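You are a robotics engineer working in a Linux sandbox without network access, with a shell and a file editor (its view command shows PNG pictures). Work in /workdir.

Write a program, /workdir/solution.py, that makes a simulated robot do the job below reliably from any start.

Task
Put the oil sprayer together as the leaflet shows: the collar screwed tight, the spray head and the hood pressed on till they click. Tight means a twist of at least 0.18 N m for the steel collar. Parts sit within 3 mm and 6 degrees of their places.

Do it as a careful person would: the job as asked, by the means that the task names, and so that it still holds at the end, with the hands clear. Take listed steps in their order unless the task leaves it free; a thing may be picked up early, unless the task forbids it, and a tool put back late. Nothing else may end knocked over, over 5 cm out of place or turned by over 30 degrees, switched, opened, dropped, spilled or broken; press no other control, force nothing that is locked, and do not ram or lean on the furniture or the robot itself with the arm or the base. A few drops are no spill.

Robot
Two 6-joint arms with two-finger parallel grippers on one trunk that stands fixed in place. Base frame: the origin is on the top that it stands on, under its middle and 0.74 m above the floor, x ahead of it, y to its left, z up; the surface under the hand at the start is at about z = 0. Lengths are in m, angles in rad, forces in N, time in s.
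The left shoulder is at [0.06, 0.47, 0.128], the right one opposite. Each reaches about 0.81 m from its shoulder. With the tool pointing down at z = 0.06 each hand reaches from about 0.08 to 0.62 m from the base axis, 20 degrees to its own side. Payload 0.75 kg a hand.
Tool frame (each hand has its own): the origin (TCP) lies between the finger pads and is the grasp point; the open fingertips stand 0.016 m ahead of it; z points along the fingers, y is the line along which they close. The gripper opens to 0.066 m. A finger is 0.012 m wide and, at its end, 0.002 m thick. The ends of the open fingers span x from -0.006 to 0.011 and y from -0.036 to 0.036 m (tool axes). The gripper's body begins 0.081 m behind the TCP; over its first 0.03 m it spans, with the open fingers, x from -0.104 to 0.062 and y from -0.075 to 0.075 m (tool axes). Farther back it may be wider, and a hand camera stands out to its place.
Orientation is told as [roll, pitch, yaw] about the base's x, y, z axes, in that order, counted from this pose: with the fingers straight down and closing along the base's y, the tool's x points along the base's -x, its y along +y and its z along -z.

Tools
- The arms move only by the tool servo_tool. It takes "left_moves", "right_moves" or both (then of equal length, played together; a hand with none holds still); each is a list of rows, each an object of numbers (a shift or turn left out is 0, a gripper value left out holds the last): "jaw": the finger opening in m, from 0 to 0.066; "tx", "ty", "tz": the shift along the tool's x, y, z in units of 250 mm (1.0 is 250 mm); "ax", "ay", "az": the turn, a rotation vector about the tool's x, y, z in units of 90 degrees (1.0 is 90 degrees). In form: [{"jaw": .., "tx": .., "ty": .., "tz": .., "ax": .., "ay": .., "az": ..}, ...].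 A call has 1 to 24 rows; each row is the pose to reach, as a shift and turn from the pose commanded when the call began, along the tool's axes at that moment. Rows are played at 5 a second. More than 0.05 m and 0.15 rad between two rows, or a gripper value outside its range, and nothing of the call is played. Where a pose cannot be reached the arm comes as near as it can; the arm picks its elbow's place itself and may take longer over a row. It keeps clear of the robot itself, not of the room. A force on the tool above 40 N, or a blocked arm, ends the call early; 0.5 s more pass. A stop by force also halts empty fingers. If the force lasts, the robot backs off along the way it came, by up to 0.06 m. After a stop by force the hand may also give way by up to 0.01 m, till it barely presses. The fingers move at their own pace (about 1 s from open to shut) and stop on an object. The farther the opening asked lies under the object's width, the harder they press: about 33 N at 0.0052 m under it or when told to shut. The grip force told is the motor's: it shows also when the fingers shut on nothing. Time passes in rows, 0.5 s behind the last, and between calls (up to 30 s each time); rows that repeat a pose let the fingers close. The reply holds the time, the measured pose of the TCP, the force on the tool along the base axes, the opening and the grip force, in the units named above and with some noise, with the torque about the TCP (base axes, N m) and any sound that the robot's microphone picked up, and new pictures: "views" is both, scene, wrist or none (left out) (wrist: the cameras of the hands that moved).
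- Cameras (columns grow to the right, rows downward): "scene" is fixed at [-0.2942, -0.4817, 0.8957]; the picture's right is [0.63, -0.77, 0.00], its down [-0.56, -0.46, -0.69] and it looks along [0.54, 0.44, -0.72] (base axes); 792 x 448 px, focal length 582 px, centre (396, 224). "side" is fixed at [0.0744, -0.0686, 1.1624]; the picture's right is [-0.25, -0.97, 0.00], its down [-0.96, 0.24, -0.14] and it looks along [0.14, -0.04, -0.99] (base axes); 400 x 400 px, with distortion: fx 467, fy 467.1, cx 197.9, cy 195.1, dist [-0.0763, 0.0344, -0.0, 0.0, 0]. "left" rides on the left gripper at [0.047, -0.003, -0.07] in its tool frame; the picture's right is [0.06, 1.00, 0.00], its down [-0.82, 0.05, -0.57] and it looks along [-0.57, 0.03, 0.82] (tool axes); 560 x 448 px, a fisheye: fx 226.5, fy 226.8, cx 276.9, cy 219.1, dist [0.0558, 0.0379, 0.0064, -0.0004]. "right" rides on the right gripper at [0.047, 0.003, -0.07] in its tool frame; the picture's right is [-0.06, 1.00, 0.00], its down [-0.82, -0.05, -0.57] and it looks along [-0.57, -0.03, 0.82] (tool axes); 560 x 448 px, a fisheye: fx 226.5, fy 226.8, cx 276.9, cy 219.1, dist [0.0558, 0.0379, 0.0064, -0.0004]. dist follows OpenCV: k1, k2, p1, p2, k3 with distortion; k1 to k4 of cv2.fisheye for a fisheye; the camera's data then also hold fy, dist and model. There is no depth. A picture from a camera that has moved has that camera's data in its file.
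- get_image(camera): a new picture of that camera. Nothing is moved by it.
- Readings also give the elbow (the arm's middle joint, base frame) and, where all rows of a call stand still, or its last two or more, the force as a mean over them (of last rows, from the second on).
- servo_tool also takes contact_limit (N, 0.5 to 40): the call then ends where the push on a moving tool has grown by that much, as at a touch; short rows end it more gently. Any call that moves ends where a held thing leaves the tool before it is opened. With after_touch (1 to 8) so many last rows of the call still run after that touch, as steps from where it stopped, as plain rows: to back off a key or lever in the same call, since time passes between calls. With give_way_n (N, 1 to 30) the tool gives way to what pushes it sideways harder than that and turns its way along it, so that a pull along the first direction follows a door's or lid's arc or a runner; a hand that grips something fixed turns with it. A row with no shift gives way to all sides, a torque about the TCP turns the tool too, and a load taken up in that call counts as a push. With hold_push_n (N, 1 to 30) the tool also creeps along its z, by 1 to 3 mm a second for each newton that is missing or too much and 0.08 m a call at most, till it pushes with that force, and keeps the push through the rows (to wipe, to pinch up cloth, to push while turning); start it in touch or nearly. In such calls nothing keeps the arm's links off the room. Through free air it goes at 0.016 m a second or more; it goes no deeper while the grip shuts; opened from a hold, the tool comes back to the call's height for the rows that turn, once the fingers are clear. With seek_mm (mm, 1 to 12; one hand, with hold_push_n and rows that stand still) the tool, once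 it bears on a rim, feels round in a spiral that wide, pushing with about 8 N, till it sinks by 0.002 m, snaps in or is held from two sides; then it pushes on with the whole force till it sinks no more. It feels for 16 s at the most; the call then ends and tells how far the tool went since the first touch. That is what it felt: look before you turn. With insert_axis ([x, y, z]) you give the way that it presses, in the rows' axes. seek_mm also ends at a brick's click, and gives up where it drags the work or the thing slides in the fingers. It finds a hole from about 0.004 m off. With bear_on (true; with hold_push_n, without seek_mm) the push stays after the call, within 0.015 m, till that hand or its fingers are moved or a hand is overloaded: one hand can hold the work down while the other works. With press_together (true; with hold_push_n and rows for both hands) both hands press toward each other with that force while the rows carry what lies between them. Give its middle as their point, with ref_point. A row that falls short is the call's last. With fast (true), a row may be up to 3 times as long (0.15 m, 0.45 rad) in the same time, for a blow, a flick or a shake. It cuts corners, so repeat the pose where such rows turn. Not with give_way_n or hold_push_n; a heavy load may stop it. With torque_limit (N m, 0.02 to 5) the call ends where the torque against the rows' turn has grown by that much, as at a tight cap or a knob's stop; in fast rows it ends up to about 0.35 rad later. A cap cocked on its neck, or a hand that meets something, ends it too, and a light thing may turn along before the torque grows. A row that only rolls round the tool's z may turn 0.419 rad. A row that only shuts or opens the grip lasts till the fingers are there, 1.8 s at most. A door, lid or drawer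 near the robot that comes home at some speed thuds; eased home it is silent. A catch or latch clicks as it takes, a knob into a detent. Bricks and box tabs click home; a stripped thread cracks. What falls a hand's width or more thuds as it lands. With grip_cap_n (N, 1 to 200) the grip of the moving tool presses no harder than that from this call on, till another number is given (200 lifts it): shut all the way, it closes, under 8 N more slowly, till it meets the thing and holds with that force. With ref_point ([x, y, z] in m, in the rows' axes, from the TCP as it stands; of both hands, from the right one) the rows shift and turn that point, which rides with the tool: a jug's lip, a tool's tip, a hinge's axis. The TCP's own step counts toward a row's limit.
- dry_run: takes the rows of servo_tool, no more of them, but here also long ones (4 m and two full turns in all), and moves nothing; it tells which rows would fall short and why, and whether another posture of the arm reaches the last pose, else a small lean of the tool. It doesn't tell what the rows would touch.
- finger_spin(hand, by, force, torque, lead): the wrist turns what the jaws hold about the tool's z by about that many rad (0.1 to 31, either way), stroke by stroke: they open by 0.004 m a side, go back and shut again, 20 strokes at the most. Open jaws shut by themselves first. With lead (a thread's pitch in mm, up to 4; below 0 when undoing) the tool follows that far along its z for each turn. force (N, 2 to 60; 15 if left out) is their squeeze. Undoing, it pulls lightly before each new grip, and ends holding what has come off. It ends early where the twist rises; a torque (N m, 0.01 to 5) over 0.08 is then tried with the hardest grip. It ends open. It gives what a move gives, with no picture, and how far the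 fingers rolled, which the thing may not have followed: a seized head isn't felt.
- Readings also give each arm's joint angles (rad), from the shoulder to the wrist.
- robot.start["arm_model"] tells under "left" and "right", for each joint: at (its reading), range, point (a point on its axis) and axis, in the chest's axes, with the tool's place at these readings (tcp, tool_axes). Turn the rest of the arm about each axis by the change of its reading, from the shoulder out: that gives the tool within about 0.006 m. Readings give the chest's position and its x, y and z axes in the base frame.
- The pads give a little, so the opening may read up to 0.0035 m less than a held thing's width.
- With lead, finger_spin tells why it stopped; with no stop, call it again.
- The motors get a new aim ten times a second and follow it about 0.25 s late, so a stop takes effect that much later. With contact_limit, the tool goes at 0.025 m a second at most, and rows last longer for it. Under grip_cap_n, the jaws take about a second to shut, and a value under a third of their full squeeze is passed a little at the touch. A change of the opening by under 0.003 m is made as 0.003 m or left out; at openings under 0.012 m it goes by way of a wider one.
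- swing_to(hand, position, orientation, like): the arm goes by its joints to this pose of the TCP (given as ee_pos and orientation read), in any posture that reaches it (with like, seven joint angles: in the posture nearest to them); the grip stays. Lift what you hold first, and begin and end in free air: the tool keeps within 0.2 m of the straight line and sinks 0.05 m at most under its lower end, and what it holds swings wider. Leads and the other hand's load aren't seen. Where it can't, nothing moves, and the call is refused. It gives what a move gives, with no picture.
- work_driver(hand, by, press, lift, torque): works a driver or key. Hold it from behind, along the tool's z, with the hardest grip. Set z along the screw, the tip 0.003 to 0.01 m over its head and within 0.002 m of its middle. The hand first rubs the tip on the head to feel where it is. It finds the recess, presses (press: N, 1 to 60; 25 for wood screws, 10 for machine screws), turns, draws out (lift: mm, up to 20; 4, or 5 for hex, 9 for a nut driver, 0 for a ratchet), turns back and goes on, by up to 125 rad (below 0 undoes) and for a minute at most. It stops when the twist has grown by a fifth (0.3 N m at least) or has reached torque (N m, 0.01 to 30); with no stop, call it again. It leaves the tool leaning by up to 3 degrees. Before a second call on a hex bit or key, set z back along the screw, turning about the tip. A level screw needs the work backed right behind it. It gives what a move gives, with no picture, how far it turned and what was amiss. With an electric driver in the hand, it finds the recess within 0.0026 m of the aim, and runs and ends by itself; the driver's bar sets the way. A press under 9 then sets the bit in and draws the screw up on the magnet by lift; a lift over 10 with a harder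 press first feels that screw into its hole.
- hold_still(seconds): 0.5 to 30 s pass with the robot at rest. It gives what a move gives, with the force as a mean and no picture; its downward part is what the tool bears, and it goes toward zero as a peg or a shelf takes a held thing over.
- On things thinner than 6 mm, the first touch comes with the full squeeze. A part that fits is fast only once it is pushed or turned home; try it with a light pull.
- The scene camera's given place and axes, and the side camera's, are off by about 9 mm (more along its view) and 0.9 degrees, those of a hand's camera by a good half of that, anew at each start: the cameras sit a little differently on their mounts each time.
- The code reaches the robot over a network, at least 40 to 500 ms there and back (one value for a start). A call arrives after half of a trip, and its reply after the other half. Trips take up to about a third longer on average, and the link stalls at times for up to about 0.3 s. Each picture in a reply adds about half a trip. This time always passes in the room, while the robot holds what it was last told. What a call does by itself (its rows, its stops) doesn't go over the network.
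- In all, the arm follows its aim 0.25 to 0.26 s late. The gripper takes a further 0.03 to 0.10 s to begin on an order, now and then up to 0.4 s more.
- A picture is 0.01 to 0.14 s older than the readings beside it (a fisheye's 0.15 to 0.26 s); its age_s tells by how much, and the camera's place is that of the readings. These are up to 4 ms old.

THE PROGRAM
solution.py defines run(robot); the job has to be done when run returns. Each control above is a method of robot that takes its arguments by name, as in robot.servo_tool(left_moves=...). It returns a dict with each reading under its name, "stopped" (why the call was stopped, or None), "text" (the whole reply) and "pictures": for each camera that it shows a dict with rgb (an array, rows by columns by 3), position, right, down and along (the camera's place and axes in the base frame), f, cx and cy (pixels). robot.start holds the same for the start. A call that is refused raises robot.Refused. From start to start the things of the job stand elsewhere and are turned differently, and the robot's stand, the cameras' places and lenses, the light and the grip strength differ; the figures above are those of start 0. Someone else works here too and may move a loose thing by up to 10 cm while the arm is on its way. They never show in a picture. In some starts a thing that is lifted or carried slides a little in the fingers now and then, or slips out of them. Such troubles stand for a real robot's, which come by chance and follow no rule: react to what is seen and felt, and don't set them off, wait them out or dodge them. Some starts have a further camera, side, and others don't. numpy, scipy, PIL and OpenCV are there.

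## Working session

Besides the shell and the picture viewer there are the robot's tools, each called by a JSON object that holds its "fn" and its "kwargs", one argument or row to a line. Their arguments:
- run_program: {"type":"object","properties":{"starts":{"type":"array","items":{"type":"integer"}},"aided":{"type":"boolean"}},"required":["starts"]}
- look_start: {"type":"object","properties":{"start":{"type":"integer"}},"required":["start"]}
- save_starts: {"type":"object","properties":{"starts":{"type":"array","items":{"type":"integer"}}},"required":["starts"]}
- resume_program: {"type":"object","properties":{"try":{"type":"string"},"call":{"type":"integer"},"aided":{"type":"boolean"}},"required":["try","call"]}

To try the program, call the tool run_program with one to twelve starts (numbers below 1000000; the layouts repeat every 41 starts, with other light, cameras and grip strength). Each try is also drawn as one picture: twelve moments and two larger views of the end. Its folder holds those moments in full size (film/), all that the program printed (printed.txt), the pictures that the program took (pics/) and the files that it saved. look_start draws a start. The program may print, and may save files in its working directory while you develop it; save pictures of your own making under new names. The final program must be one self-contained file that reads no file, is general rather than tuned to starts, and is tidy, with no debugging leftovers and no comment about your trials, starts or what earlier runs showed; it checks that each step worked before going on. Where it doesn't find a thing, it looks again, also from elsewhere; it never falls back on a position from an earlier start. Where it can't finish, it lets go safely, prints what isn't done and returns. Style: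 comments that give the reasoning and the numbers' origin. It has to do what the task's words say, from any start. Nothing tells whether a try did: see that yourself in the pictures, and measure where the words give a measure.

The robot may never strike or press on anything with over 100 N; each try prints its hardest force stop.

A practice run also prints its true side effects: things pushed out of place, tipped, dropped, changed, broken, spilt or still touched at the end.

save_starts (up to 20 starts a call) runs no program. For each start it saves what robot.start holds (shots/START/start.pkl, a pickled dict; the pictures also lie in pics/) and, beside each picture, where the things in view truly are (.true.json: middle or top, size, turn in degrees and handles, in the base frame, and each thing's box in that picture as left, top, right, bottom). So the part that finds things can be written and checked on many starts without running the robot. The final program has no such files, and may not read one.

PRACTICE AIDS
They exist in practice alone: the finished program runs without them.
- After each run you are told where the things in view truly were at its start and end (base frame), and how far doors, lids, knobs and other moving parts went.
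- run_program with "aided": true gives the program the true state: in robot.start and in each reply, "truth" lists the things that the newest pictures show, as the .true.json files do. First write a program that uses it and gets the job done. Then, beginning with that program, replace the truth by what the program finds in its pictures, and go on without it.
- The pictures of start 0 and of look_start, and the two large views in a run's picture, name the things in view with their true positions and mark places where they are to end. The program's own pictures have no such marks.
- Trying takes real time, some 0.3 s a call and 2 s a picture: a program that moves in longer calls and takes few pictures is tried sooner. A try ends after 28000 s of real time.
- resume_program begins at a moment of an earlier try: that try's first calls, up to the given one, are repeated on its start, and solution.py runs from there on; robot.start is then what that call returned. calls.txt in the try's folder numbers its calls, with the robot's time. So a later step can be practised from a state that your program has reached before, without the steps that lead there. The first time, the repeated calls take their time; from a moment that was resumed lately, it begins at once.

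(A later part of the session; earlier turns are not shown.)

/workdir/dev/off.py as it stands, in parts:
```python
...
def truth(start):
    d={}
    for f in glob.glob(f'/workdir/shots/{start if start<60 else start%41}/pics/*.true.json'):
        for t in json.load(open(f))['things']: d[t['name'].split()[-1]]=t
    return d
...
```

```bash
cd /workdir && cat src/20_view.py src/30_shapes.py
```

```text
# ---------------------------------------------------------------- the hand cameras

# A finger's cross sections, measured with the other hand's camera: z, from x, to x, and
# from and to y outward of the pad (tool axes, m).
FINGER = [(0.016, -0.001, 0.008, (0.0, 0.002)), (0.0, -0.007, 0.0115, (0.001, 0.009)),
          (-0.028, -0.018, 0.018, (0.003, 0.022)), (-0.042, -0.023, 0.028, (0.004, 0.026)),
          (-0.056, -0.022, 0.025, (0.005, 0.027)), (-0.075, -0.02, 0.02, (0.004, 0.027))]
LENS_CIRCLE = 265      # pixels; the picture is black from 282 on


class View:
    """A hand camera's picture, with the arm's readings at that moment."""

    def __init__(self, arm, picture):
        self.arm, self.rgb, self.gap, self.q = arm, picture["rgb"], arm.gap, arm.q
        self.focal = np.array([picture["f"], picture.get("fy", picture["f"])])
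        self.middle = np.array([picture["cx"], picture["cy"]])
        self.dist = picture["dist"]
        self.torque = arm.weight_torque(self.q)
        place, axes = arm.as_read
        given = np.array([picture["right"], picture["down"], picture["along"]]).T
        self.given_mount = axes.T @ (picture["position"] - place), axes.T @ given
        if arm.mount is not None:
            self.locate()

    def locate(self, errors=None):
        """Sets the true pose of tool and camera from the arm's calibration."""
        arm = self.arm
        e = arm.errors if errors is None else errors
        self.tcp, self.tool = arm.chain(self.q + arm.slip(self.torque, e))[3:]
        self.centre = self.tcp + self.tool @ (arm.mount[0] + e[6:9])
        self.axes = self.tool @ turn(e[9:12]) @ arm.mount[1]

    def bend(self, angle):
        """The fisheye's radius in focal lengths for a ray this far off its axis."""
        k, a2 = self.dist, angle * angle
        return angle * (1 + a2 * (k[0] + a2 * (k[1] + a2 * (k[2] + a2 * k[3]))))

    def project(self, points):
        local = (points - self.centre) @ self.axes
        out = np.hypot(local[..., 0], local[..., 1]) + 1e-12
        scale = self.bend(np.minimum(np.arctan2(out, local[..., 2]), 1.6)) / out
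        return self.middle + self.focal * local[..., :2] * scale[..., None]

    @cached_property
    def slopes(self):
        """The slopes of the colours' logarithms, per pixel along rows and columns."""
        image = np.log(cv2.GaussianBlur(self.rgb.astype(np.float32), (0, 0), 0.6) + 30)
        return cv2.Scharr(image, -1, 1, 0) / 32, cv2.Scharr(image, -1, 0, 1) / 32

    @cached_property
    def free(self):
        """Mask of the pixels that are inside the lens's circle and not hidden by a finger."""
        rows, columns = np.indices(self.rgb.shape[:2])
        mask = (np.hypot(columns - self.middle[0], rows - self.middle[1]) < LENS_CIRCLE).astype(np.uint8)
        for side in (1, -1):
            corners = np.array([[[x, side * (y + self.gap / 2), z] for x in xs for y in ys] for z, *xs, ys in FINGER])
            for near, far in zip(corners, corners[1:]):
                pixels = self.project(self.tcp + np.linspace(near, far, 4).reshape(-1, 3) @ self.tool.T)
                cv2.fillConvexPoly(mask, cv2.convexHull(np.int32(pixels)), 0)
        return cv2.erode(mask, np.ones((7, 7), np.uint8), borderValue=0).astype(np.float32)

    def rays(self, pixels):
        """Unit rays in the camera's own axes."""
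        flat = (pixels - self.middle) / self.focal
        angles = np.linspace(0, 1.6, 400)
        angle = np.interp(norm(flat), self.bend(angles), angles)[..., None]
        return np.concatenate([unit(flat) * np.sin(angle), np.cos(angle)], -1)


# The spread to expect of Arm.errors: joints 2 to 3 degrees, the camera's mount 4 mm and
# half a degree (the maker's figures), and a give of a few mrad per N m.
ERROR_SPREAD = np.array([0.04] * 6 + [0.004] * 3 + [0.007] * 3 + [0.001, 0.002, 0.004])


def matches(views):
    """SIFT matches between all pairs of views: view numbers, rays and a weight."""
    sift = cv2.SIFT_create(1500, contrastThreshold=0.01, enable_precise_upscale=True)
    found = []
    for view in views:
        grey = cv2.cvtColor(view.rgb, cv2.COLOR_RGB2GRAY)
        points, codes = sift.detectAndCompute(grey, (cv2.blur(grey, (9, 9)) > 60).astype(np.uint8))
        pixels = np.array([p.pt for p in points])
        found.append((pixels, view.rays(pixels), np.sqrt(codes / codes.sum(1, keepdims=True)),
                      np.array([p.size for p in points])))
    pairs = []
    for i, (pixels, rays, codes, sizes) in enumerate(found):
        for j, (pixels_j, rays_j, codes_j, sizes_j) in enumerate(found[:i]):
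            if norm(views[i].tcp - views[j].tcp) + norm(views[i].centre - views[j].centre) < 0.04:
                continue
            alike = codes @ codes_j.T
            each, best = np.arange(len(codes)), alike.argmax(1)
            top, mutual = alike[each, best], alike.argmax(0)[best] == each
            alike[each, best] = 0
            # Lowe's ratio test; what stays put in the picture is a finger.
            good = mutual & (1 - top < 0.5 * (1 - alike.max(1))) & (norm(pixels - pixels_j[best]) > 12)
            weight = 1 / np.sqrt(1 + (sizes ** 2 + sizes_j[best] ** 2) / 64)
            pairs.append((np.full(good.sum(), i), np.full(good.sum(), j), rays[good], rays_j[best[good]], weight[good]))
    return [np.concatenate(column) for column in zip(*pairs)]


def calibrate(arms, views):
    """Finds both arms' errors: those with which matched rays meet. Returns the matched points."""
    for arm in arms:
        shifts, turns = zip(*[view.given_mount for view in views if view.arm is arm])
        arm.mount = np.mean(shifts, 0), Rotation.from_matrix(turns).mean().as_matrix()
    for view in views:
        view.locate()
    first, second, rays_1, rays_2, weight = matches(views)

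    def lines(x):
        for view in views:
            view.locate(x.reshape(2, -1)[arms.index(view.arm)] * ERROR_SPREAD)
        centres, axes = np.array([v.centre for v in views]), np.array([v.axes for v in views])
        return (centres[first], np.einsum("nij,nj->ni", axes[first], rays_1),
                centres[second], np.einsum("nij,nj->ni", axes[second], rays_2))

    def misses(x):
        """By how many pixels each pair of rays fails to meet."""
        c1, r1, c2, r2 = lines(x)
        n1, n2 = cross(c1 - c2, r1), cross(c1 - c2, r2)
        return views[0].focal[0] * weight * dot(n1, r2) / np.sqrt(dot(n1, n1) + dot(n2, n2) + 1e-6)

    x = np.zeros(2 * len(ERROR_SPREAD))
    for scale in (24, 16, 8, 4, 2, 1, 1):      # pixels: 6 degrees are 24
        miss = misses(x)
        slope = np.array([(misses(x + 1e-3 * e) - miss) / 1e-3 for e in np.eye(len(x))])
        step = np.zeros(len(x))
        for _ in range(8):
            trust = 1 / (1 + ((miss + step @ slope) / scale) ** 2) ** 2 / scale ** 2
            step = -np.linalg.solve((slope * trust) @ slope.T + np.eye(len(x)), (slope * trust) @ miss + x)
        x = x + step
    for arm, errors in zip(arms, x.reshape(2, -1)):
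        arm.errors = errors * ERROR_SPREAD
    good = np.abs(misses(x)) < 1.5
    c1, r1, c2, r2 = (part[good] for part in lines(x))
    across = cross(r1, r2)
    depth = dot(cross(c2 - c1, r2), across) / dot(across, across)
    return (c1 + depth[:, None] * r1)[(depth > 0.05) & (norm(across) > 0.15)], good.mean()


# ---------------------------------------------------------------- the things' shapes

BOARD_TOP = 0.012


class Lathe:
    """A turned part. Its own z runs up its axis from the middle of its foot."""

    def __init__(self, name, profile, rings=(), slope=0.0, glass=False):
        """profile: its outside as (height, radius) in mm, from the foot up; rings: further
        circles that show, such as a bore's rim; slope: of its axis when it lies (rad)."""
        self.name, self.slope, self.glass = name, slope, glass
        self.profile = np.array(profile) / 1000
        self.rings = np.array(list(rings) if glass else list(profile) + list(rings)) / 1000
        self.walls = np.array([np.r_[a, b] for a, b in zip(self.profile, self.profile[1:]) if b[0] > a[0]])
        self.length, self.radius = self.profile.max(0)

    def meets(self, eye, points, reach=1.0):
        """Which rays from the eye through the points enter the part, within `reach` of their length."""
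        low, r_low, high, r_high = self.walls.T[:, :, None]
        way = points - eye
        ends = (np.array([low + 0.0002, high - 0.0002]) - eye[2]) / (way[:, 2] + 1e-9)
        first, last = np.maximum(ends.min(0), 0), np.minimum(ends.max(0), reach)
        nearest = np.clip(-(way[:, :2] @ eye[:2]) / (dot(way[:, :2], way[:, :2]) + 1e-12), first, last)
        at = eye + nearest[..., None] * way
        radius = r_low + (r_high - r_low) * (at[..., 2] - low) / (high - low)
        return ((first < last) & (norm(at[..., :2]) < radius - 0.0003)).any(0)

    def outline(self, eye, step):
        """The edges seen from the eye: points, the edges' directions, and on which side of
        each the part lies (1 or -1; 0 for an edge within the silhouette)."""
        points, along = [], []
        bearing = np.arctan2(eye[1], eye[0])
        for height, radius in self.rings:
            angle = bearing + np.linspace(0, 2 * np.pi, 2 * int(np.pi * radius / step) + 4, endpoint=False)
            points.append(np.c_[radius * np.cos(angle), radius * np.sin(angle), np.full(len(angle), height)])
            along.append(np.c_[-np.sin(angle), np.cos(angle), 0 * angle])
        for low, r_low, high, r_high in self.walls:
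            cosine = (r_low + (eye[2] - low) * (r_high - r_low) / (high - low)) / (norm(eye[:2]) + 1e-9)
            for angle in bearing + np.arccos(cosine) * np.array([1, -1]) if abs(cosine) < 1 else ():
                a, b = (np.array([r * np.cos(angle), r * np.sin(angle), h]) for h, r in ((low, r_low), (high, r_high)))
                count = int(norm(cross(b - a, unit(a - eye))) / step)
                points.append(a + (np.arange(count)[:, None] + 0.5) / max(count, 1) * (b - a))
                along.append(np.tile(unit(b - a), (count, 1)))
        points, along = np.concatenate(points), np.concatenate(along)
        if not self.glass:
            seen = ~self.meets(eye, points)
            points, along = points[seen], along[seen]
        aside = 0.001 * unit(cross(along, points - eye))
        return points, along, 1.0 * self.meets(eye, points + aside, 9) - self.meets(eye, points - aside, 9)


class Slab:
    """The flat top of the board or the block, with its holes. Its own y is its long way."""

    def __init__(self, name, width, length, height, corner=0.0, holes=(), pale=0):
        """corner: radius of its corners; pale: 1 if it is paler than what lies round it."""
        self.name, self.half, self.height = name, np.array([width, length]) / 2, height
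        self.corner, self.holes, self.pale = corner, holes, pale

    def outline(self, eye, step):
        points, along = [], []
        for k in range(4):
            out, long = self.half[::(-1) ** k]
            run = np.linspace(-1, 1, int(long / step)) * (long - self.corner)
            points.append(np.c_[0 * run + out, run, 0 * run + self.height] @ rz(k * np.pi / 2).T)
            along.append(np.tile(rz(k * np.pi / 2)[:, 1], (len(run), 1)))
        for y, radius in self.holes:
            angle = np.linspace(0, 2 * np.pi, int(6 * radius / step) + 4, endpoint=False)
            points.append(np.c_[radius * np.cos(angle), y + radius * np.sin(angle), 0 * angle + self.height])
            along.append(np.c_[-np.sin(angle), np.cos(angle), 0 * angle])
        points = np.concatenate(points)
        return points, np.concatenate(along), np.full(len(points), self.pale)


# Measured in side views of each part held before a hand camera.
BOTTLE = Lathe("bottle", [(0, 26), (83, 26), (96, 17), (112, 17)],
               [(112, 16.5), (112, 14), (101, 17.5), (3, 23.3)], glass=True)
FILTER = Lathe("filter tube", [(0, 12), (92, 12), (92, 16.5), (94, 16.5)], [(93.5, 9.6)], slope=0.05)
PUMP = Lathe("pump", [(0, 2.5), (50, 2.5), (50, 3.5), (56, 8.2), (87, 8.2), (87, 16), (89.5, 16), (89.5, 8),
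                      (105, 8), (105, 3.7), (117, 3.7)], slope=0.157)
COLLAR = Lathe("collar", [(0, 22), (20.5, 21.5), (20.5, 14.5), (29, 14.2)], [(29, 10.2), (0, 18.5)])
HEAD = Lathe("spray head", [(0, 10), (19, 9.8)], [(0, 4)])
HOOD = Lathe("hood", [(0, 19), (38.5, 19), (40.5, 17.5)], [(0, 15.2)])
PARTS = [BOTTLE, FILTER, PUMP, COLLAR, HEAD, HOOD]
BOARD = Slab("board", 0.28, 0.56, BOARD_TOP, corner=0.02, pale=1)
BLOCK = Slab("drying block", 0.06, 0.15, 0.04, holes=[(-0.04, 0.013), (0.04, 0.0035)])


class Placed:
    """A shape somewhere: its origin and its axes, in the base frame or in a tool's."""

    def __init__(self, shape, origin, axes, quality=0.0):
        self.shape, self.origin, self.axes, self.quality = shape, np.array(origin, float), axes, quality
        self.axis = axes[:, 2]

    def at(self, height):
        return self.origin + height * self.axis

    def local(self, points):
        return (points - self.origin) @ self.axes

    def carried(self, place, axes):
        """From a tool's frame to the base frame, the tool being at this pose."""
        return Placed(self.shape, place + axes @ self.origin, axes @ self.axes, self.quality)

    def gripped(self, place, axes):
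        """From the base frame to that of a tool at this pose."""
        return self.carried(-axes.T @ place, axes.T)


STANDING, LYING, INVERTED = "standing", "lying", "upside down"


def resting(part, way, spot, yaw=0.0):
    """A part at rest with its middle over a spot (x, y, height of what it rests on)."""
    if way != LYING:
        tilt, lift = (0.0, part.length / 2) if way == STANDING else (np.pi, part.length / 2)
    else:
        tilt = np.pi / 2 - part.slope
        height, radius = part.profile.T
        lift = (radius * np.sin(tilt) + (part.length / 2 - height) * np.cos(tilt)).max()
    axes = rz(yaw) @ ry(tilt)
    return Placed(part, spot + lift * UP - part.length / 2 * axes[:, 2], axes)
```

```bash
cd /workdir && cat src/35_fit.py src/40_search.py build.py dev/rec.py dev/t_survey.py dev/t_util.py dev/off.py dev/a7.py
```

```text
# ---------------------------------------------------------------- fitting shapes to pictures

def sample(image, pixels):
    pixels = pixels.astype(np.float32)
    return cv2.remap(image, pixels[..., 0], pixels[..., 1], cv2.INTER_LINEAR)


def evidence(thing, view, reach, others=()):
    """Looks across each edge of a thing, `reach` pixels to either side, in half pixels.
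    Returns the edges' points, how a shift of each moves it across in the picture (pixels
    per m), and the evidence for an edge at each offset: about 1 at a clear one, 0 on average."""
    eye = thing.local(view.centre)
    distance = norm(eye - 0.5 * getattr(thing.shape, "length", 0) * UP)
    points, along, inside = thing.shape.outline(eye, max(3 * distance / view.focal[0], 0.001))
    points, along = thing.origin + points @ thing.axes.T, along @ thing.axes.T
    pixels = view.project(points)
    seen = sample(view.free, pixels[None])[0] > 0.99
    for other in others:
        seen &= ~other.shape.meets(other.local(view.centre), other.local(points))
    if seen.sum() < 4:
        return None
    points, along, inside, pixels = points[seen], along[seen], inside[seen], pixels[seen]
    jacobian = (view.project(points[:, None] + 1e-5 * np.eye(3)) - pixels[:, None]) / 1e-5
    tangent = unit(np.einsum("ni,nij->nj", along, jacobian))
    normal = tangent[:, ::-1] * [1, -1]
    across = np.einsum("nij,nj->ni", jacobian, normal)
    inside = inside * np.sign(dot(across, cross(along, points - view.centre)))
    line = pixels[:, None] + np.arange(-2 * reach, 2 * reach + 1)[:, None] / 2 * normal[:, None]
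    du, dv = sample(view.slopes[0], line), sample(view.slopes[1], line)
    step = du * normal[:, None, :1] + dv * normal[:, None, 1:]
    slant = du * tangent[:, None, :1] + dv * tangent[:, None, 1:]

    def peaks(value, rest):
        """Scaled by the greatest within 2 pixels, so that faint edges count like strong ones."""
        return value / (cv2.dilate(np.abs(value), np.ones((1, 9), np.uint8)) + rest)

    # The floors are the slopes that grain of wood and of the picture reach.
    found = peaks(dot(step, step), 4 * dot(slant, slant) + 0.02 ** 2)
    # All parts are bluer than wood, which tells their silhouettes from their shadows' edges.
    found += 0.5 * inside[:, None] * peaks(step[..., 2] - step[..., 0], 0.015)
    free = sample(view.free, line)
    found = free * (found - (found * free).sum(1, keepdims=True) / free.sum(1, keepdims=True))
    return points, across, found


def fit(thing, views, spread, pivot, others=(), blur=0.5, rounds=2):
    """Moves a thing so that its edges meet those in the views. Each row of `spread` is a
    way in which it may be off, at one standard deviation: a shift, then a turn about the
    pivot. The result's quality is the mean evidence along its edges."""
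    random = np.random.default_rng(0)
    start, x, width = thing, np.zeros(len(spread)), 1.5
    for _ in range(rounds):
        slopes, tables = [], []
        scale = max(view.focal[0] / norm(view.centre - pivot) for view in views)
        size = norm(spread[:, :3]) + norm(spread[:, 3:]) * norm(thing.origin - pivot)
        reach = int(np.clip(2 * width * scale * size.max(), 7, 40))
        for view in views:
            seen = evidence(thing, view, reach, others)
            if seen:
                points, across, found = seen
                slopes.append(np.c_[across, cross(points - pivot, across)] @ spread.T)
                tables.append(found)
        if not tables:
            return Placed(thing.shape, thing.origin, thing.axes, 0.0)
        slopes, table = 2 * np.concatenate(slopes), np.concatenate(tables).astype(np.float32)
        rows = np.arange(len(table), dtype=np.float32)[:, None]

        def gain(tries, table):
            columns = (slopes @ (tries - x).T + 2 * reach).astype(np.float32)
            return cv2.remap(table, columns, rows + 0 * columns, cv2.INTER_LINEAR).mean(0)

        # The cross-entropy method: the best tries of each batch shape the next one, and
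        # the evidence is blurred as much as the tries lie apart.
        best, root = x, width * np.eye(len(x))
        for count in (600, 300, 150, 100, 100, 100):
            tries = best + np.r_[np.zeros((1, len(x))), random.normal(size=(count, len(x)))] @ root.T
            apart = np.sqrt(((slopes @ root) ** 2).sum(1).mean()) * count ** (-1 / len(x))
            gains = gain(tries, cv2.GaussianBlur(table, (0, 1), np.hypot(2 * blur, apart)))
            order = np.argsort(0.004 * dot(tries, tries) - gains)
            best, elite = tries[order[:3]].mean(0), tries[order[:12]] - tries[order[0]]
            root = np.linalg.cholesky(0.8 * elite.T @ elite / 12 + 0.05 * root @ root.T)
        quality = gain(best[None], cv2.GaussianBlur(table, (0, 1), 2 * blur))[0] * len(table) / (len(table) + 15)
        x, width = best, 0.3 * width
        shift, swing = x @ spread[:, :3], turn(x @ spread[:, 3:])
        thing = Placed(start.shape, pivot + shift + swing @ (start.origin - pivot), swing @ start.axes, quality)
    return thing


def freedom(shifts=(), turns=()):
    """A spread for fit() from shifts and turns, each a vector as long as its deviation."""
    return np.array([np.r_[s, 0, 0, 0] for s in shifts] + [np.r_[0, 0, 0, t] for t in turns])


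# ---------------------------------------------------------------- searching the table

CELL = 0.003
GRID = np.stack(np.meshgrid(np.arange(-0.06, 0.6, CELL), np.arange(-0.48, 0.48, CELL), indexing="ij"), -1)


class Chart:
    """The edges in several views, laid over each other on level planes. Only what truly
    lies at a plane's height falls on the same cells in all of them."""

    PIXELS, SPAN = 480, 3.0       # each view is redrawn as if looking straight down, 56 degrees to a side

    def __init__(self, views):
        self.views, self.planes = views, {}
        self.fields = [self.field(view) for view in views]

    def field(self, view):
        """Per pixel: the edge's direction as a doubled angle, the way to the bluer side, and a weight."""
        ticks = ((np.arange(self.PIXELS // 4) + 0.5) * 4 / self.PIXELS - 0.5) * self.SPAN
        rays = np.stack(np.broadcast_arrays(ticks[:, None], ticks[None], -1.0), -1)
        pixels = cv2.resize(view.project(view.centre + rays), (self.PIXELS, self.PIXELS))
        image = np.log(cv2.GaussianBlur(sample(view.rgb, pixels).astype(np.float32), (0, 0), 0.7) + 30)
        dx, dy = cv2.Scharr(image, -1, 0, 1) / 32, cv2.Scharr(image, -1, 1, 0) / 32
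        xx, yy, xy = dot(dx, dx), dot(dy, dy), dot(dx, dy)
        blue = np.dstack([dx[..., 2] - dx[..., 0], dy[..., 2] - dy[..., 0]])
        weight = cv2.erode(sample(view.free, pixels), np.ones((3, 3))) * cv2.resize(norm(rays) ** -3, pixels.shape[:2])
        return np.float32(np.dstack([np.dstack([xx - yy, 2 * xy]) / (xx + yy + 0.03 ** 2)[..., None],
                                     blue / (norm(blue) + 0.02)[..., None]]) * weight[..., None]), np.float32(weight)

    def plane(self, height):
        level = round(height / 0.004)
        if level not in self.planes:
            total, weights = 0, 0.3
            for view, (field, weight) in zip(self.views, self.fields):
                scale = self.PIXELS / self.SPAN / max(view.centre[2] - level * 0.004, 0.03)
                row, column = (GRID[0, 0] - view.centre[:2]) * scale + self.PIXELS / 2 - 0.5
                warp = np.array([[CELL * scale, 0, column], [0, CELL * scale, row]])
                how = dict(dsize=GRID.shape[1::-1], flags=cv2.INTER_LINEAR | cv2.WARP_INVERSE_MAP)
                total = total + cv2.warpAffine(cv2.blur(field, (3, 3)), warp, **how)
                weights = weights + cv2.warpAffine(weight, warp, **how)
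            self.planes[level] = np.ascontiguousarray((total / weights[..., None]).transpose(2, 0, 1))
        return self.planes[level]

    def match(self, thing):
        """How well the outline of a thing at x = y = 0, seen from above, suits each cell."""
        eye = np.array([0.0, 0.001, 0.3])
        size = max(getattr(thing.shape, "half", [0.0]))
        points, along, inside = thing.shape.outline(thing.local(eye), 0.005 + size / 15)
        points, along = thing.origin + points @ thing.axes.T, along @ thing.axes.T
        level = np.abs(along[:, 2]) < 0.6
        score = np.zeros(GRID.shape[:2], np.float32)
        for point, (x, y), side in zip(points[level], unit(along[level, :2]), inside[level]):
            kernel = np.float32([y * y - x * x, -2 * x * y, -side * y, side * x])
            i, j = np.round(point[:2] / CELL).astype(int)
            score += np.roll(np.tensordot(kernel, self.plane(point[2]), 1), (-i, -j), (0, 1))
        return score / level.sum()

    def peaks(self, things, allowed, count):
        """The best places for any of these things, 2 cm or more apart."""
        scores = np.array([self.match(thing) for thing in things])
        best, found = np.where(allowed, scores.max(0), -1), []
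        for _ in range(count):
            cell = np.unravel_index(best.argmax(), best.shape)
            if best[cell] > 0:
                thing = things[scores[:, cell[0], cell[1]].argmax()]
                found.append(Placed(thing.shape, thing.origin + np.r_[GRID[cell], 0], thing.axes, best[cell]))
            best[norm(GRID - GRID[cell]) < 0.02] = -1
        return found


def nearest_views(views, point, count=8):
    merit = [sample(view.free, view.project(point)[None, None])[0, 0] / norm(view.centre - point) for view in views]
    return [views[k] for k in np.argsort(merit)[::-1][:count] if merit[k] > 0]

"""python3 build.py [run:call] [tail.py ...]: concatenates src/ (and dev tails) into solution.py"""
import glob,sys
t=''.join(open(f).read() for f in sorted(glob.glob('/workdir/src/*.py')))
open('/workdir/dev/prog.py','w').write(t)
args=sys.argv[1:]
if args:
    rp=None
    if ':' in args[0]: a,b=args.pop(0).split(':'); rp=(a,int(b))
    t+=f'\nREPLAY={rp!r}\n'
for a in args: t+='\n'+open(a).read()
open('/workdir/solution.py','w').write(t.rstrip('\n')+'\n')
compile(t,'s','exec')

import pickle, traceback, sys, time, os, glob
np.set_printoptions(precision=4,suppress=True,linewidth=200)
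class Rec:
    def __init__(s,robot):
        s.robot=robot; s.start=robot.start; s.Refused=robot.Refused; s.f=open('out.txt','w'); s.t=time.time(); s.old=[]
        if REPLAY:
            s.old=pickle.load(open(glob.glob('/workdir/runs/'+REPLAY[0]+'*/log.pkl')[0],'rb'))[:REPLAY[1]+1]; s.start=s.old[0][2]
        s.log=[('start',{},s.start)]
    def __getattr__(s,n):
        def f(**k):
            if len(s.log)<len(s.old):
                n0,k,r=s.old[len(s.log)]
                assert n0==n,('replay differs',len(s.log),n0,n)
            else:
                try: r=getattr(s.robot,n)(**k)
                except s.Refused as e: say('   REFUSED',n,e); raise
            s.log.append((n,k,r))
            extra=''
            more={x:r[x] for x in r if not x.startswith(('left_','right_','chest','left joints','right joints')) and x not in('stopped','text','time_s','pictures','taken','truth')}
            if r.get('stopped') or extra or more: say('   #%d %s stopped=%s %s %s'%(len(s.log)-1,n,r.get('stopped'),extra,more))
            return r
        return f
    def save(s): pickle.dump(s.log,open('log.pkl','wb')); say('real time',round(time.time()-s.t))
REC=None
def say(*a): print('[%d]'%(len(REC.log)-1) if REC else '',*a,file=REC.f if REC else sys.stdout,flush=True)
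def recorded(fn):
    def run(robot):
        global REC
        REC=Rec(robot)
        try: fn(REC)
        except Exception: say(traceback.format_exc()); print('EXC',traceback.format_exc()[-300:])
        finally: REC.save()
    return run
SURVEY=[(0.22,0.30,0.24,0.0,0.0,0.0),(0.24,0.18,0.2,-0.6,0.5,0.3),(0.26,0.2,0.2,0.0,0.5,0.4),(0.27,0.03,0.21,0.1,-0.1,-0.1),(0.27,0.1,0.2,0.7,0.4,0),
        (0.24,0.3,0.21,0.9,-0.5,0),(0.26,0.1,0.2,1.6,0.5,0),(0.20,0.04,0.24,2.1,0,0),(0.28,-0.02,0.2,2.7,0.5,0),(0.29,0.23,0.2,3.2,0.5,-0.3)]
def survey_pose(arm,x,y,z,yaw,a,b):
    return np.array([x,y*arm.side,z]), attitude(-arm.side*yaw,a)@rx(b*arm.side)
def park(arm):
    q=np.array([-arm.side*0.35,-0.55,1.95,0,1.74,0]); arm.follow(arm.joint_path(q))
def survey(rig):
    views=[]
    for arm in rig.arms: park(arm)
    for arm in rig.arms:
        for s in SURVEY:
            q=arm.solve(*survey_pose(arm,*s),like=np.array([0,0,0,0,1.5,0]))
            if q is None: say('skip',s); continue
            arm.follow(arm.joint_path(q),rest=2); views.append(arm.look())
        park(arm)
    pts,good=calibrate(rig.arms,views)
    say(len(pts),good,*[np.round(a.errors*1000,1) for a in rig.arms])
    return views,pts
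NAT=np.array([0,0,0,0,1.5,0])
def go(arm,place,axes,like=NAT,**k):
    q=arm.solve(np.array(place,float),axes,like=like)
    if q is None: raise Trouble('no ik %s %s'%(arm.name,place))
    return arm.follow(arm.joint_path(q),**k)
def radial(arm,p): return np.arctan2(p[1]-arm.shoulder[1],p[0]-arm.shoulder[0])
lean=attitude
def st(arm,tag=''):
    p,R=arm.pose(); say(tag,arm.name,'p',p*1000,'z',R[:,2],'gap',round(arm.gap*1000,1),'f',arm.force,'grip',arm.rig.reply[arm.name+'_grasp_force'])
import sys,pickle,json,glob,os,re
sys.path.insert(0,'/workdir/dev'); sys.path.insert(0,'/workdir')
from prog import *
import prog
from PIL import Image
np.set_printoptions(precision=4,suppress=True,linewidth=200)
class Fake:
    def __init__(s,start): s.start=start
def truth(start):
    d={}
    for f in glob.glob(f'/workdir/shots/{start if start<60 else start%41}/pics/*.true.json'):
        for t in json.load(open(f))['things']: d[t['name'].split()[-1]]=t
    return d
def load(run,ncal=20,cal=True,cache=True):
    if not run.startswith('/'): run=glob.glob(f'/workdir/runs/{run}*')[0]
    log=pickle.load(open(run+'/log.pkl','rb'))
    if isinstance(log[0],dict): log=[('x',{},r) for r in log]
    if 'arm_model' not in log[0][2]: log.insert(0,('start',{},pickle.load(open('/workdir/shots/'+run.split('start')[-1]+'/start.pkl','rb'))))
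    rig=Rig(Fake(log[0][2])); views=[]
    for k,(n,kw,r) in enumerate(log[1:],1):
        if 'left_ee_pos' in r:
            rig.reply=r
            for a in rig.arms: a.read()
        for a in rig.arms:
            if a.name in r.get('pictures',{}):
                v=View(a,r['pictures'][a.name]); v.k=k; v.both=[(b.q.copy(),b.gap) for b in rig.arms]; views.append(v)
    pts=None
    if cal:
        f=run+'/cal.pkl'
        if cache and os.path.exists(f):
            st,pts=pickle.load(open(f,'rb'))
            for a,s in zip(rig.arms,st): a.errors,a.mount=s
        else:
            pts,good=calibrate(rig.arms,views[:ncal]); pickle.dump(([(a.errors,a.mount) for a in rig.arms],pts),open(f,'wb'))
        for v in views: v.locate()
    rig.log=log; rig.start=int(run.split('start')[-1]); rig.dir=run
    return rig,views,pts
def circle(c,r,axis=UP,n=48):
    axis=unit(np.asarray(axis,float)); a=unit(cross(axis,np.array([0.3,0.9,0.1]))); b=cross(axis,a); t=np.linspace(0,2*np.pi,n+1)[:,None]
    return np.asarray(c)+r*(a*np.cos(t)+b*np.sin(t))
def crop(view,pt,half,size=300,curves=(),gain=1.0):
    """crop of +-half px about the projection of pt with curves drawn"""
    c=view.project(np.asarray(pt,float)); s=size/(2*half)
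    M=np.array([[s,0,size/2-0.5-s*c[0]],[0,s,size/2-0.5-s*c[1]]])
    im=cv2.warpAffine(view.rgb,M,(size,size),flags=cv2.INTER_CUBIC)
    if gain!=1: im=np.clip(im*float(gain),0,255).astype('u1')
    cols=[(255,0,0),(0,0,255),(0,200,0),(255,0,255),(0,200,200)]
    for k,cu in enumerate(curves):
        p=view.project(cu)*s+M[:,2]
        for x in p: cv2.circle(im,(int(x[0]*16),int(x[1]*16)),10,cols[k%5],-1,cv2.LINE_AA,4)
    return im
def show(ims,cols,out='/workdir/v.png',labels=None):
    from mont import mont
    mont([Image.fromarray(i) for i in ims],out,cols,labels)
def rect(view,o,ex,ey,xr,yr,s=4,step=10,gain=1.0,gamma=1.0,curves=()):
    """picture on the plane o+x*ex+y*ey (mm ranges), s px per mm"""
    x=np.arange(xr[0]*s,xr[1]*s)/s; y=np.arange(yr[0]*s,yr[1]*s)/s
    P=view.project(o+x[None,:,None]/1000*ex+y[:,None,None]/1000*ey).astype('f4')
    im=cv2.remap(view.rgb,P[...,0],P[...,1],cv2.INTER_CUBIC)
    im=np.clip(255*(im/255.*gain)**gamma,0,255).astype('u1')
    if step:
        for gx in range(int(np.ceil(xr[0]/step))*step,int(xr[1]),step):
            cv2.putText(im,str(gx),(int((gx-xr[0])*s)-8,im.shape[0]-4),0,0.33,(255,255,0))
            for gy in range(int(np.ceil(yr[0]/step))*step,int(yr[1]),step):
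                cv2.circle(im,(int((gx-xr[0])*s),int((gy-yr[0])*s)),1,(255,0,0) if gx and gy else (0,255,255),-1)
        for gy in range(int(np.ceil(yr[0]/step))*step,int(yr[1]),step): cv2.putText(im,str(gy),(0,int((gy-yr[0])*s)+3),0,0.33,(255,255,0))
    return im
def other_pose(rig,v):
    i=1-rig.arms.index(v.arm); return rig.arms[i].pose(v.both[i][0])
NAMES=dict(bottle=BOTTLE,tube=FILTER,pump=PUMP,collar=COLLAR,head=HEAD,hood=HOOD)
def true_pose(t,part):
    c=np.array(t['centre']); tilt=t['tilt']
    if part is PUMP and tilt>45: return [resting(part,LYING,np.r_[c[:2],0.012],np.radians(t['yaw'])+k*np.pi/2) for k in range(4)]
    axes=ry(np.pi if tilt>135 else 0)
    return [Placed(part,c-part.length/2*axes[:,2],axes)]
def best_views(views,p,n=8):
    sc=[sample(v.free,v.project(p)[None,None])[0,0]/norm(v.centre-p) for v in views]
    return [views[i] for i in np.argsort(sc)[::-1][:n] if sc[i]>0]
def outline_pts(th,v,step=0.002):
    p,a,ins=th.shape.outline(th.local(v.centre),step); p=th.origin+p@th.axes.T
    return [p[ins!=0],p[ins==0]]
def draw(th,v,size=200,half=None):
    L=getattr(th.shape,'length',0.15); c=th.at(L/2) if hasattr(th.shape,'length') else th.origin
    d=norm(c-v.centre); half=half or 227*(0.55*np.hypot(L,2*getattr(th.shape,'radius',0.03))+0.006)/d
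    return crop(v,c,half,size,outline_pts(th,v,half*d/227/14))
SURV=[0,1,6,9,10,14,15,26,27,28,34,38]
def surv(s): return load(f'/workdir/runs/010_start{s}')
from off import *
import time
ims=[]
for s in SURV:
    rig,views,pts=surv(s); T=truth(s); t0=time.time()
    ch=Chart(views); t1=time.time()
    b=ch.peaks([Placed(BOARD,np.zeros(3),rz(a)) for a in np.arange(-0.24,0.25,0.02)],np.ones(GRID.shape[:2],bool),2); q=[round(float(x.quality),2) for x in b]
    bf=fit(b[0],views,freedom(np.diag([0.004,0.004,0.003]),np.diag([0.01,0.01,0.015])),b[0].origin); t2=time.time()
    k=ch.peaks([Placed(BLOCK,0.012*UP,rz(a)) for a in np.arange(0,2*np.pi,0.1)],np.ones(GRID.shape[:2],bool),2); qk=[round(float(x.quality),2) for x in k]
    kf=fit(k[0],nearest_views(views,k[0].origin+0.04*UP),freedom(np.diag([0.004,0.004,0.003]),[0.06*UP]),k[0].origin); t3=time.time()
    P=pts[(pts[:,2]>0.03)&(pts[:,2]<0.26)&(np.abs(pts[:,1])<0.4)&(pts[:,0]>0.3)&(pts[:,0]<0.75)]
    d=P[:,0]-0.364*P[:,2]; m=d[np.argmax([(np.abs(d-x)<0.008).sum() for x in d])]; I=np.abs(d-m)<0.012
    for _ in range(3):
        co=np.linalg.lstsq(np.c_[np.ones(I.sum()),P[I,1:]],P[I,0],rcond=None)[0]; I=np.abs(P[:,0]-np.c_[np.ones(len(P)),P[:,1:]]@co)<0.005
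    print(s,'board',q,np.round(bf.origin*1000,1),np.round(turn_of(bf.axes)*1000),round(bf.quality,2),T.get('board',{}).get('centre'),'block',qk,np.round(kf.origin*1000,1),np.round(turn_of(kf.axes),2)[2],round(kf.quality,2),'leaf',I.sum(),len(P),co.round(3),T.get('leaflet',{}).get('centre'),np.round([t1-t0,t2-t1,t3-t2],1))
    if s in(0,15,26): 
        ims+=[draw(kf,v,400) for v in nearest_views(views,kf.origin+0.04*UP,2)]+[draw(bf,views[i],400,280) for i in(4,16)]
show(ims,4)
```

View /workdir/start0/pics/000_scene.png

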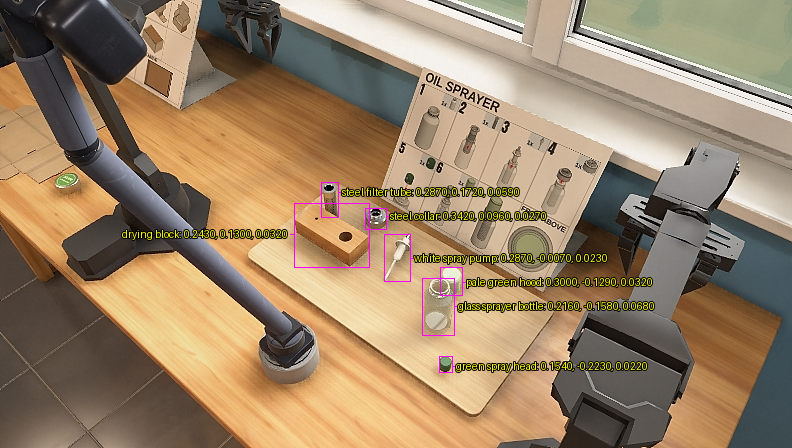

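```bash
cd /workdir && cat dev/a5.py dev/t3.py lay.py; cat shots/0/pics/*scene*.true.json | head -c 2500; ls runs
```

```text
from off import *
import time
ims=[];lab=[];res={}
for s in SURV:
    rig,views,pts=surv(s); T=truth(s); o=[]
    for n,part in NAMES.items():
        t0=time.time(); fs=[]
        for th in true_pose(T[n],part):
            c=th.at(part.length/2); vs=best_views(views,c)
            sp=freedom(np.diag([0.003,0.003,0.002]),[0.08*UP] if abs(th.axis[2])<0.5 else [])
            fs.append((fit(th,vs,sp,c),c))
        k=int(np.argmax([f.quality for f,c in fs])); f,c=fs[k]; res[s,n]=(f.origin,f.axes)
        o.append('%s%s q%.2f %s'%(n[:3],k if len(fs)>1 else '',f.quality,np.round((f.at(part.length/2)-T[n]['centre'])*1000,1)))
        if s in(0,15,26,9): ims+= [draw(f,v) for v in vs[:2]]
    print(s,*o,round(time.time()-t0,2))
pickle.dump(res,open('/workdir/dev/fits.pkl','wb'))
show(ims,12)
@recorded
def run(robot):
    rig=Rig(robot); views,pts=survey(rig); L,R=rig.arms
    off=np.array([-0.0045,0,-0.002])
    def observer(o,d=0.055,z=0.24):
        go(o,[0.25,o.side*(d+0.08),z+0.02],lean(-o.side*np.pi/2,-np.pi/2+0.2)); o.line(np.array([0.25,o.side*d,z]),lean(-o.side*np.pi/2,-np.pi/2+0.2),rest=2)
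    def show(w,name,xy,ztip,zs=0.22,yaw=None,tilt=0.0,leans=(0,0.6,1.3),to=None):
        o=rig.other(w); p=np.r_[xy,ztip]+off; yaw=radial(w,p) if yaw is None else yaw
        A=lean(yaw,tilt); p=p-0.016*A[:,2]-0.0025*A[:,0]
        go(w,np.r_[p[:2]-0.03*np.array([np.cos(radial(w,p)),np.sin(radial(w,p))]),0.2],A)
        w.line(p+[0,0,0.05],A,rest=2); w.look()
        w.line(p,A,step=0.01); w.settle(p,A); st(w,name+' at'); w.look()
        w.jaws(0.0); w.jaws(0.0); st(w,name+' gripped'); w.look()
        w.line(p+[0,0,0.1],A,step=0.02,rest=1); w.look()
        up=np.r_[w.shoulder[:2]+unit(p[:2]-w.shoulder[:2])*min(0.48,norm(p[:2]-w.shoulder[:2])),0.26]
        w.line(up,A)
        for a in leans:
            q=w.solve(np.array([0.25,-w.side*0.0+w.side*0.01*a,zs+0.02*a]),lean(w.side*np.pi/2,a),like=NAT)
            if q is None: say('no',a); continue
            w.follow(w.joint_path(q),rest=2); o.look(); st(w,name+' shown')
        if to is not None: p=p+np.r_[np.subtract(to,xy),0]
        go(w,up,A); w.line(p+[0,0,0.1],A); w.line(p+[0,0,0.02],A); w.line(p+[0,0,0.001],A,step=0.005); w.settle(p+[0,0,0.001],A)
        w.jaws(0.066); w.jaws(0.066); w.line(p+[0,0,0.1],A); w.line(up,A); park(w)
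    observer(L,0.075)
    show(R,'bottle',[0.164,-0.158],0.112,zs=0.255,yaw=1.2,leans=(0,0.3),to=[0.14,-0.24])
    observer(L)
    show(R,'head',[0.104,-0.053],0.019,yaw=2.6)
    park(L); observer(R)
    show(L,'collar',[0.303,0.091],0.017,yaw=-2.6)
import json,pickle,sys,glob
ab={'glass sprayer bottle':'B','steel filter tube':'F','white spray pump':'P','steel collar':'C','green spray head':'S','pale green hood':'H','drying block':'D','small maple board':'bd','oil sprayer leaflet':'L'}
for s in range(int(sys.argv[1]),int(sys.argv[2])):
    th={}
    for f in glob.glob(f'shots/{s}/pics/*.true.json'):
        for x in json.load(open(f))['things']: th[x['name']]=x
    d=pickle.load(open(f'shots/{s}/start.pkl','rb'))
    print(s, len(d['pictures']), ' '.join(f"{ab.get(n,n)}({x['centre'][0]:.2f},{x['centre'][1]:.2f}"+(f",z{x['centre'][2]}" if n in('green spray head',) else '')+(f",t{x['tilt']}" if x['tilt'] else '')+")" for n,x in th.items()))
{"time_s": 0.0, "things": [{"name": "glass sprayer bottle", "centre": [0.216, -0.158, 0.068], "size": [0.052, 0.052, 0.112], "yaw": 66.0, "tilt": 0, "foot_top_z": [0.012, 0.124], "box": [422, 278, 454, 335]}, {"name": "steel filter tube", "centre": [0.287, 0.172, 0.059], "size": [0.033, 0.033, 0.094], "yaw": 145.0, "tilt": 0, "foot_top_z": [0.012, 0.106], "box": [321, 182, 338, 217]}, {"name": "white spray pump", "centre": [0.287, -0.007, 0.023], "size": [0.032, 0.032, 0.117], "yaw": 102.0, "tilt": 81, "foot_top_z": [-0.005, 0.051], "box": [384, 234, 410, 281]}, {"name": "steel collar", "centre": [0.342, 0.096, 0.027], "size": [0.044, 0.044, 0.029], "yaw": 8.0, "tilt": 0, "foot_top_z": [0.012, 0.041], "box": [365, 208, 386, 229]}, {"name": "green spray head", "centre": [0.154, -0.223, 0.022], "size": [0.021, 0.021, 0.019], "yaw": 167.0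, "tilt": 0, "foot_top_z": [0.012, 0.031], "box": [439, 356, 452, 372]}, {"name": "pale green hood", "centre": [0.3, -0.129, 0.032], "size": [0.038, 0.038, 0.04], "yaw": 102.0, "tilt": 0, "foot_top_z": [0.012, 0.053], "box": [440, 267, 462, 295]}, {"name": "drying block", "centre": [0.243, 0.13, 0.032], "size": [0.15, 0.06, 0.04], "yaw": -89.0, "tilt": 0, "foot_top_z": [0.012, 0.052], "box": [294, 203, 369, 267]}]}004_start0
005_start0
005_start16
005_start8
006_start8
007_start10
007_start15
007_start9
008_start10
009_start10
010_start0
010_start1
010_start10
010_start14
010_start15
010_start26
010_start27
010_start28
010_start34
010_start38
010_start6
010_start9
```

```bash
cd /workdir && python3 lay.py 0 41; python3 - <<'E'
import sys; sys.path.insert(0,'dev')
from off import *
for s in range(41):
    T=truth(s); 
    print(s, 'pump yaw',T['pump']['yaw'],T['pump']['tilt'], 'blk',T['block']['yaw'], T['tube']['foot_top_z'], end=' | ')
E
```

```text
0 4 B(0.22,-0.16) F(0.29,0.17) P(0.29,-0.01,t81) C(0.34,0.10) S(0.15,-0.22,z0.022) H(0.30,-0.13) D(0.24,0.13)
1 4 B(0.43,0.24) F(0.35,0.06) P(0.45,-0.03,t81) C(0.44,-0.15) S(0.23,-0.20,z0.022) H(0.43,0.09) D(0.35,0.16) bd(0.34,-0.01) L(0.62,0.03)
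2 4 B(0.32,0.00) F(0.33,-0.15) P(0.42,0.21,t81) C(0.47,-0.03) S(0.20,-0.11,z0.01) H(0.44,-0.20) D(0.36,0.17) bd(0.36,0.00) L(0.61,0.00)
3 4 B(0.21,0.01) F(0.32,0.03) P(0.30,0.24,t81) C(0.36,0.12) S(0.17,-0.14,z0.022) H(0.26,-0.17) D(0.25,0.22) L(0.52,0.17) bd(0.25,0.05)
4 4 B(0.27,-0.19) F(0.35,0.05) P(0.36,-0.11,t81) C(0.29,-0.30) S(0.21,-0.30,z0.022) H(0.36,-0.29) bd(0.30,-0.10) L(0.56,-0.08)
5 4 B(0.16,-0.06) F(0.29,0.14) P(0.22,0.00,t81) C(0.24,-0.07) S(0.10,0.09,z0.022) H(0.25,-0.22) D(0.21,0.17) L(0.46,-0.01) bd(0.21,0.00)
6 4 B(0.27,0.00) F(0.30,0.07) P(0.42,-0.04,t81) C(0.42,0.02) S(0.17,-0.13,z0.022) H(0.31,-0.15) D(0.31,0.17) bd(0.31,0.00) L(0.56,0.00)
7 4 B(0.32,-0.04) F(0.44,0.13) P(0.44,0.07,t80) C(0.46,-0.01) S(0.25,0.12,z0.022) H(0.36,-0.11) D(0.35,0.20) bd(0.35,0.04) L(0.62,0.02)
8 4 B(0.26,-0.08) F(0.32,0.02) P(0.39,0.06,t81) C(0.42,-0.05) S(0.24,0.07,z0.022) H(0.40,-0.17) D(0.31,0.12) bd(0.31,-0.05) L(0.57,0.00)
9 4 B(0.17,-0.06) F(0.30,-0.16) P(0.28,0.24,t81) C(0.33,-0.10) S(0.05,-0.12,z0.01) H(0.23,0.02) L(0.48,-0.05) D(0.21,0.17) bd(0.21,0.00)
10 4 B(0.16,-0.16) F(0.24,-0.11) P(0.21,0.21,t2) C(0.30,0.09) S(0.10,-0.05,z0.022) H(0.25,-0.23) L(0.47,0.03) D(0.21,0.17) bd(0.21,0.00)
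11 4 B(0.21,0.00) F(0.30,-0.05) P(0.32,0.17,t81) C(0.32,0.12) S(0.13,0.03,z0.022) H(0.29,-0.21) L(0.52,0.02) bd(0.25,0.00) D(0.25,0.17)
12 4 B(0.22,-0.16) F(0.30,0.25) P(0.26,0.14,t81) C(0.37,-0.07) S(0.19,0.03,z0.022) H(0.33,0.11) L(0.52,0.00) bd(0.24,0.07) D(0.23,0.23)
13 4 B(0.17,0.04) F(0.28,0.16) P(0.30,0.27,t81) C(0.27,-0.18) S(0.12,0.12,z0.022) H(0.27,-0.05) D(0.20,0.21)
14 4 B(0.16,-0.06) F(0.26,0.06) P(0.29,-0.05,t81) C(0.32,0.02) S(0.14,-0.33,z0.01,t180) H(0.31,-0.21) D(0.20,0.15)
15 4 B(0.27,-0.04) F(0.42,0.13) P(0.38,0.23,t81) C(0.40,-0.02) S(0.13,-0.11,z0.01,t180) H(0.29,-0.13) D(0.31,0.17) bd(0.31,0.00) L(0.56,0.03)
16 4 B(0.26,-0.02) F(0.39,0.11) P(0.34,0.14,t81) C(0.38,-0.01) S(0.17,-0.14,z0.022) H(0.42,-0.12) D(0.28,0.16) bd(0.29,-0.01) L(0.57,-0.02)
17 4 B(0.22,-0.15) F(0.37,-0.06) P(0.31,-0.13,t81) C(0.33,0.02) S(0.13,-0.17,z0.022) H(0.32,-0.28)
18 4 B(0.27,-0.10) F(0.36,-0.01) P(0.38,-0.15,t81) C(0.37,-0.22) S(0.22,-0.04,z0.022) H(0.36,-0.29) bd(0.31,-0.10) L(0.57,-0.09) D(0.31,0.07)
19 4 B(0.27,-0.06) F(0.37,0.06) P(0.38,0.16,t81) C(0.39,-0.18) S(0.17,0.01,z0.022) H(0.35,-0.02) D(0.31,0.17) bd(0.31,0.00) L(0.57,-0.02)
20 4 B(0.26,-0.01) F(0.31,0.17) P(0.34,0.29,t81) C(0.41,0.07) S(0.18,-0.09,z0.022) H(0.34,0.07) D(0.31,0.21) bd(0.31,0.05) L(0.58,0.05)
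21 4 B(0.32,-0.05) F(0.45,0.09) P(0.42,-0.03,t81) C(0.33,-0.27) S(0.27,-0.21,z0.022) H(0.43,-0.26) D(0.36,0.12) bd(0.36,-0.05) L(0.62,-0.06)
22 4 B(0.22,-0.17) F(0.30,0.15) P(0.28,0.02,t81) C(0.30,-0.08) S(0.14,0.09,z0.022) H(0.35,-0.00) D(0.25,0.17) bd(0.25,0.00) L(0.52,0.01)
23 4 B(0.27,-0.15) F(0.41,0.12) P(0.39,0.19,t79) C(0.40,-0.17) S(0.13,-0.18,z0.01,t180) H(0.32,-0.24) D(0.31,0.12) bd(0.31,-0.05) L(0.58,-0.05)
24 4 B(0.27,-0.14) F(0.34,-0.09) P(0.36,0.19,t81) C(0.34,-0.20) S(0.18,-0.13,z0.022) H(0.34,-0.28) D(0.31,0.12) bd(0.31,-0.05) L(0.56,-0.06)
25 4 B(0.21,-0.10) F(0.34,0.20) P(0.33,0.16,t81) C(0.35,0.07) S(0.13,-0.09,z0.022) H(0.33,-0.20) D(0.26,0.17) bd(0.26,0.00) L(0.52,-0.04)
26 4 B(0.32,-0.15) F(0.44,0.02) P(0.35,-0.07,t81) C(0.45,-0.15) S(0.29,0.03,z0.022) H(0.41,-0.06) D(0.35,0.10) bd(0.35,-0.07) L(0.62,-0.02)
27 4 B(0.32,0.00) F(0.46,-0.06) P(0.34,-0.10,t81) C(0.40,-0.03) S(0.20,-0.12,z0.01) H(0.47,-0.19) D(0.36,0.17) bd(0.36,0.00) L(0.62,0.05)
28 4 B(0.22,0.00) F(0.33,0.14) P(0.38,0.04,t81) C(0.35,-0.06) S(0.07,-0.14,z0.01,t180) H(0.24,-0.13) bd(0.26,0.00) D(0.26,0.17) L(0.51,0.00)
29 4 B(0.21,-0.16) F(0.36,0.00) P(0.30,-0.06,t81) C(0.36,-0.14) S(0.16,-0.30,z0.022) H(0.29,-0.20)
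30 4 B(0.31,-0.23) F(0.40,-0.04) P(0.34,0.05,t81) C(0.45,0.09) S(0.23,0.10,z0.022) H(0.36,-0.15) D(0.34,0.14) bd(0.34,-0.03) L(0.62,0.04)
31 4 B(0.22,-0.08) F(0.36,0.06) P(0.32,-0.02,t81) C(0.29,-0.10) S(0.20,-0.29,z0.022) H(0.29,-0.18) L(0.53,-0.18) bd(0.26,-0.08)
32 4 B(0.26,0.10) F(0.35,0.23) P(0.39,0.11,t81) C(0.40,-0.03) S(0.20,-0.13,z0.022) H(0.37,-0.15) D(0.29,0.22) bd(0.29,0.06) L(0.58,0.05)
33 4 B(0.17,0.05) F(0.23,0.12) P(0.24,-0.01,t81) C(0.32,0.06) S(0.09,0.06,z0.022) H(0.29,-0.13) L(0.47,0.04) D(0.21,0.21) bd(0.21,0.05)
34 4 B(0.30,-0.34) F(0.36,-0.04) P(0.37,0.01,t81) C(0.32,-0.19) S(0.17,0.09,z0.022) H(0.23,-0.28)
35 4 B(0.34,-0.29) F(0.34,0.06) P(0.34,0.13,t81) C(0.28,-0.14) S(0.17,-0.15,z0.022) H(0.33,0.00) D(0.28,0.14) L(0.54,-0.07)
36 4 B(0.17,-0.06) F(0.30,0.12) P(0.23,0.05,t81) C(0.29,-0.08) S(0.11,0.04,z0.022) H(0.28,-0.20) L(0.47,0.02) D(0.20,0.14) bd(0.21,-0.02)
37 4 B(0.26,0.08) F(0.39,0.07) P(0.39,0.14,t81) C(0.31,-0.01) S(0.18,-0.07,z0.022) H(0.38,-0.15) bd(0.30,0.08) D(0.31,0.25) L(0.57,0.10)
38 4 B(0.21,-0.00) F(0.37,-0.06) P(0.34,0.10,t81) C(0.29,0.00) S(0.17,-0.08,z0.022) H(0.29,-0.18) D(0.25,0.16) L(0.53,0.01) bd(0.26,-0.00)
39 4 B(0.29,-0.21) F(0.32,0.20) P(0.35,0.04,t81) C(0.24,-0.07) S(0.15,-0.14,z0.022) H(0.36,-0.07) D(0.25,0.21)
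40 4 B(0.32,-0.25) F(0.41,-0.19) P(0.36,0.20,t81) C(0.40,0.04) S(0.23,0.07,z0.022) H(0.32,-0.11) D(0.30,0.16) bd(0.30,-0.01) L(0.57,0.04)
0 pump yaw 102.0 81 blk -89.0 [0.012, 0.106] | 1 pump yaw 44.0 81 blk -92.0 [0.012, 0.106] | 2 pump yaw 171.0 81 blk -90.0 [0.012, 0.106] | 3 pump yaw 0.0 81 blk -92.0 [0.012, 0.106] | Traceback (most recent call last):
  File "<stdin>", line 5, in <module>
KeyError: 'block'
```

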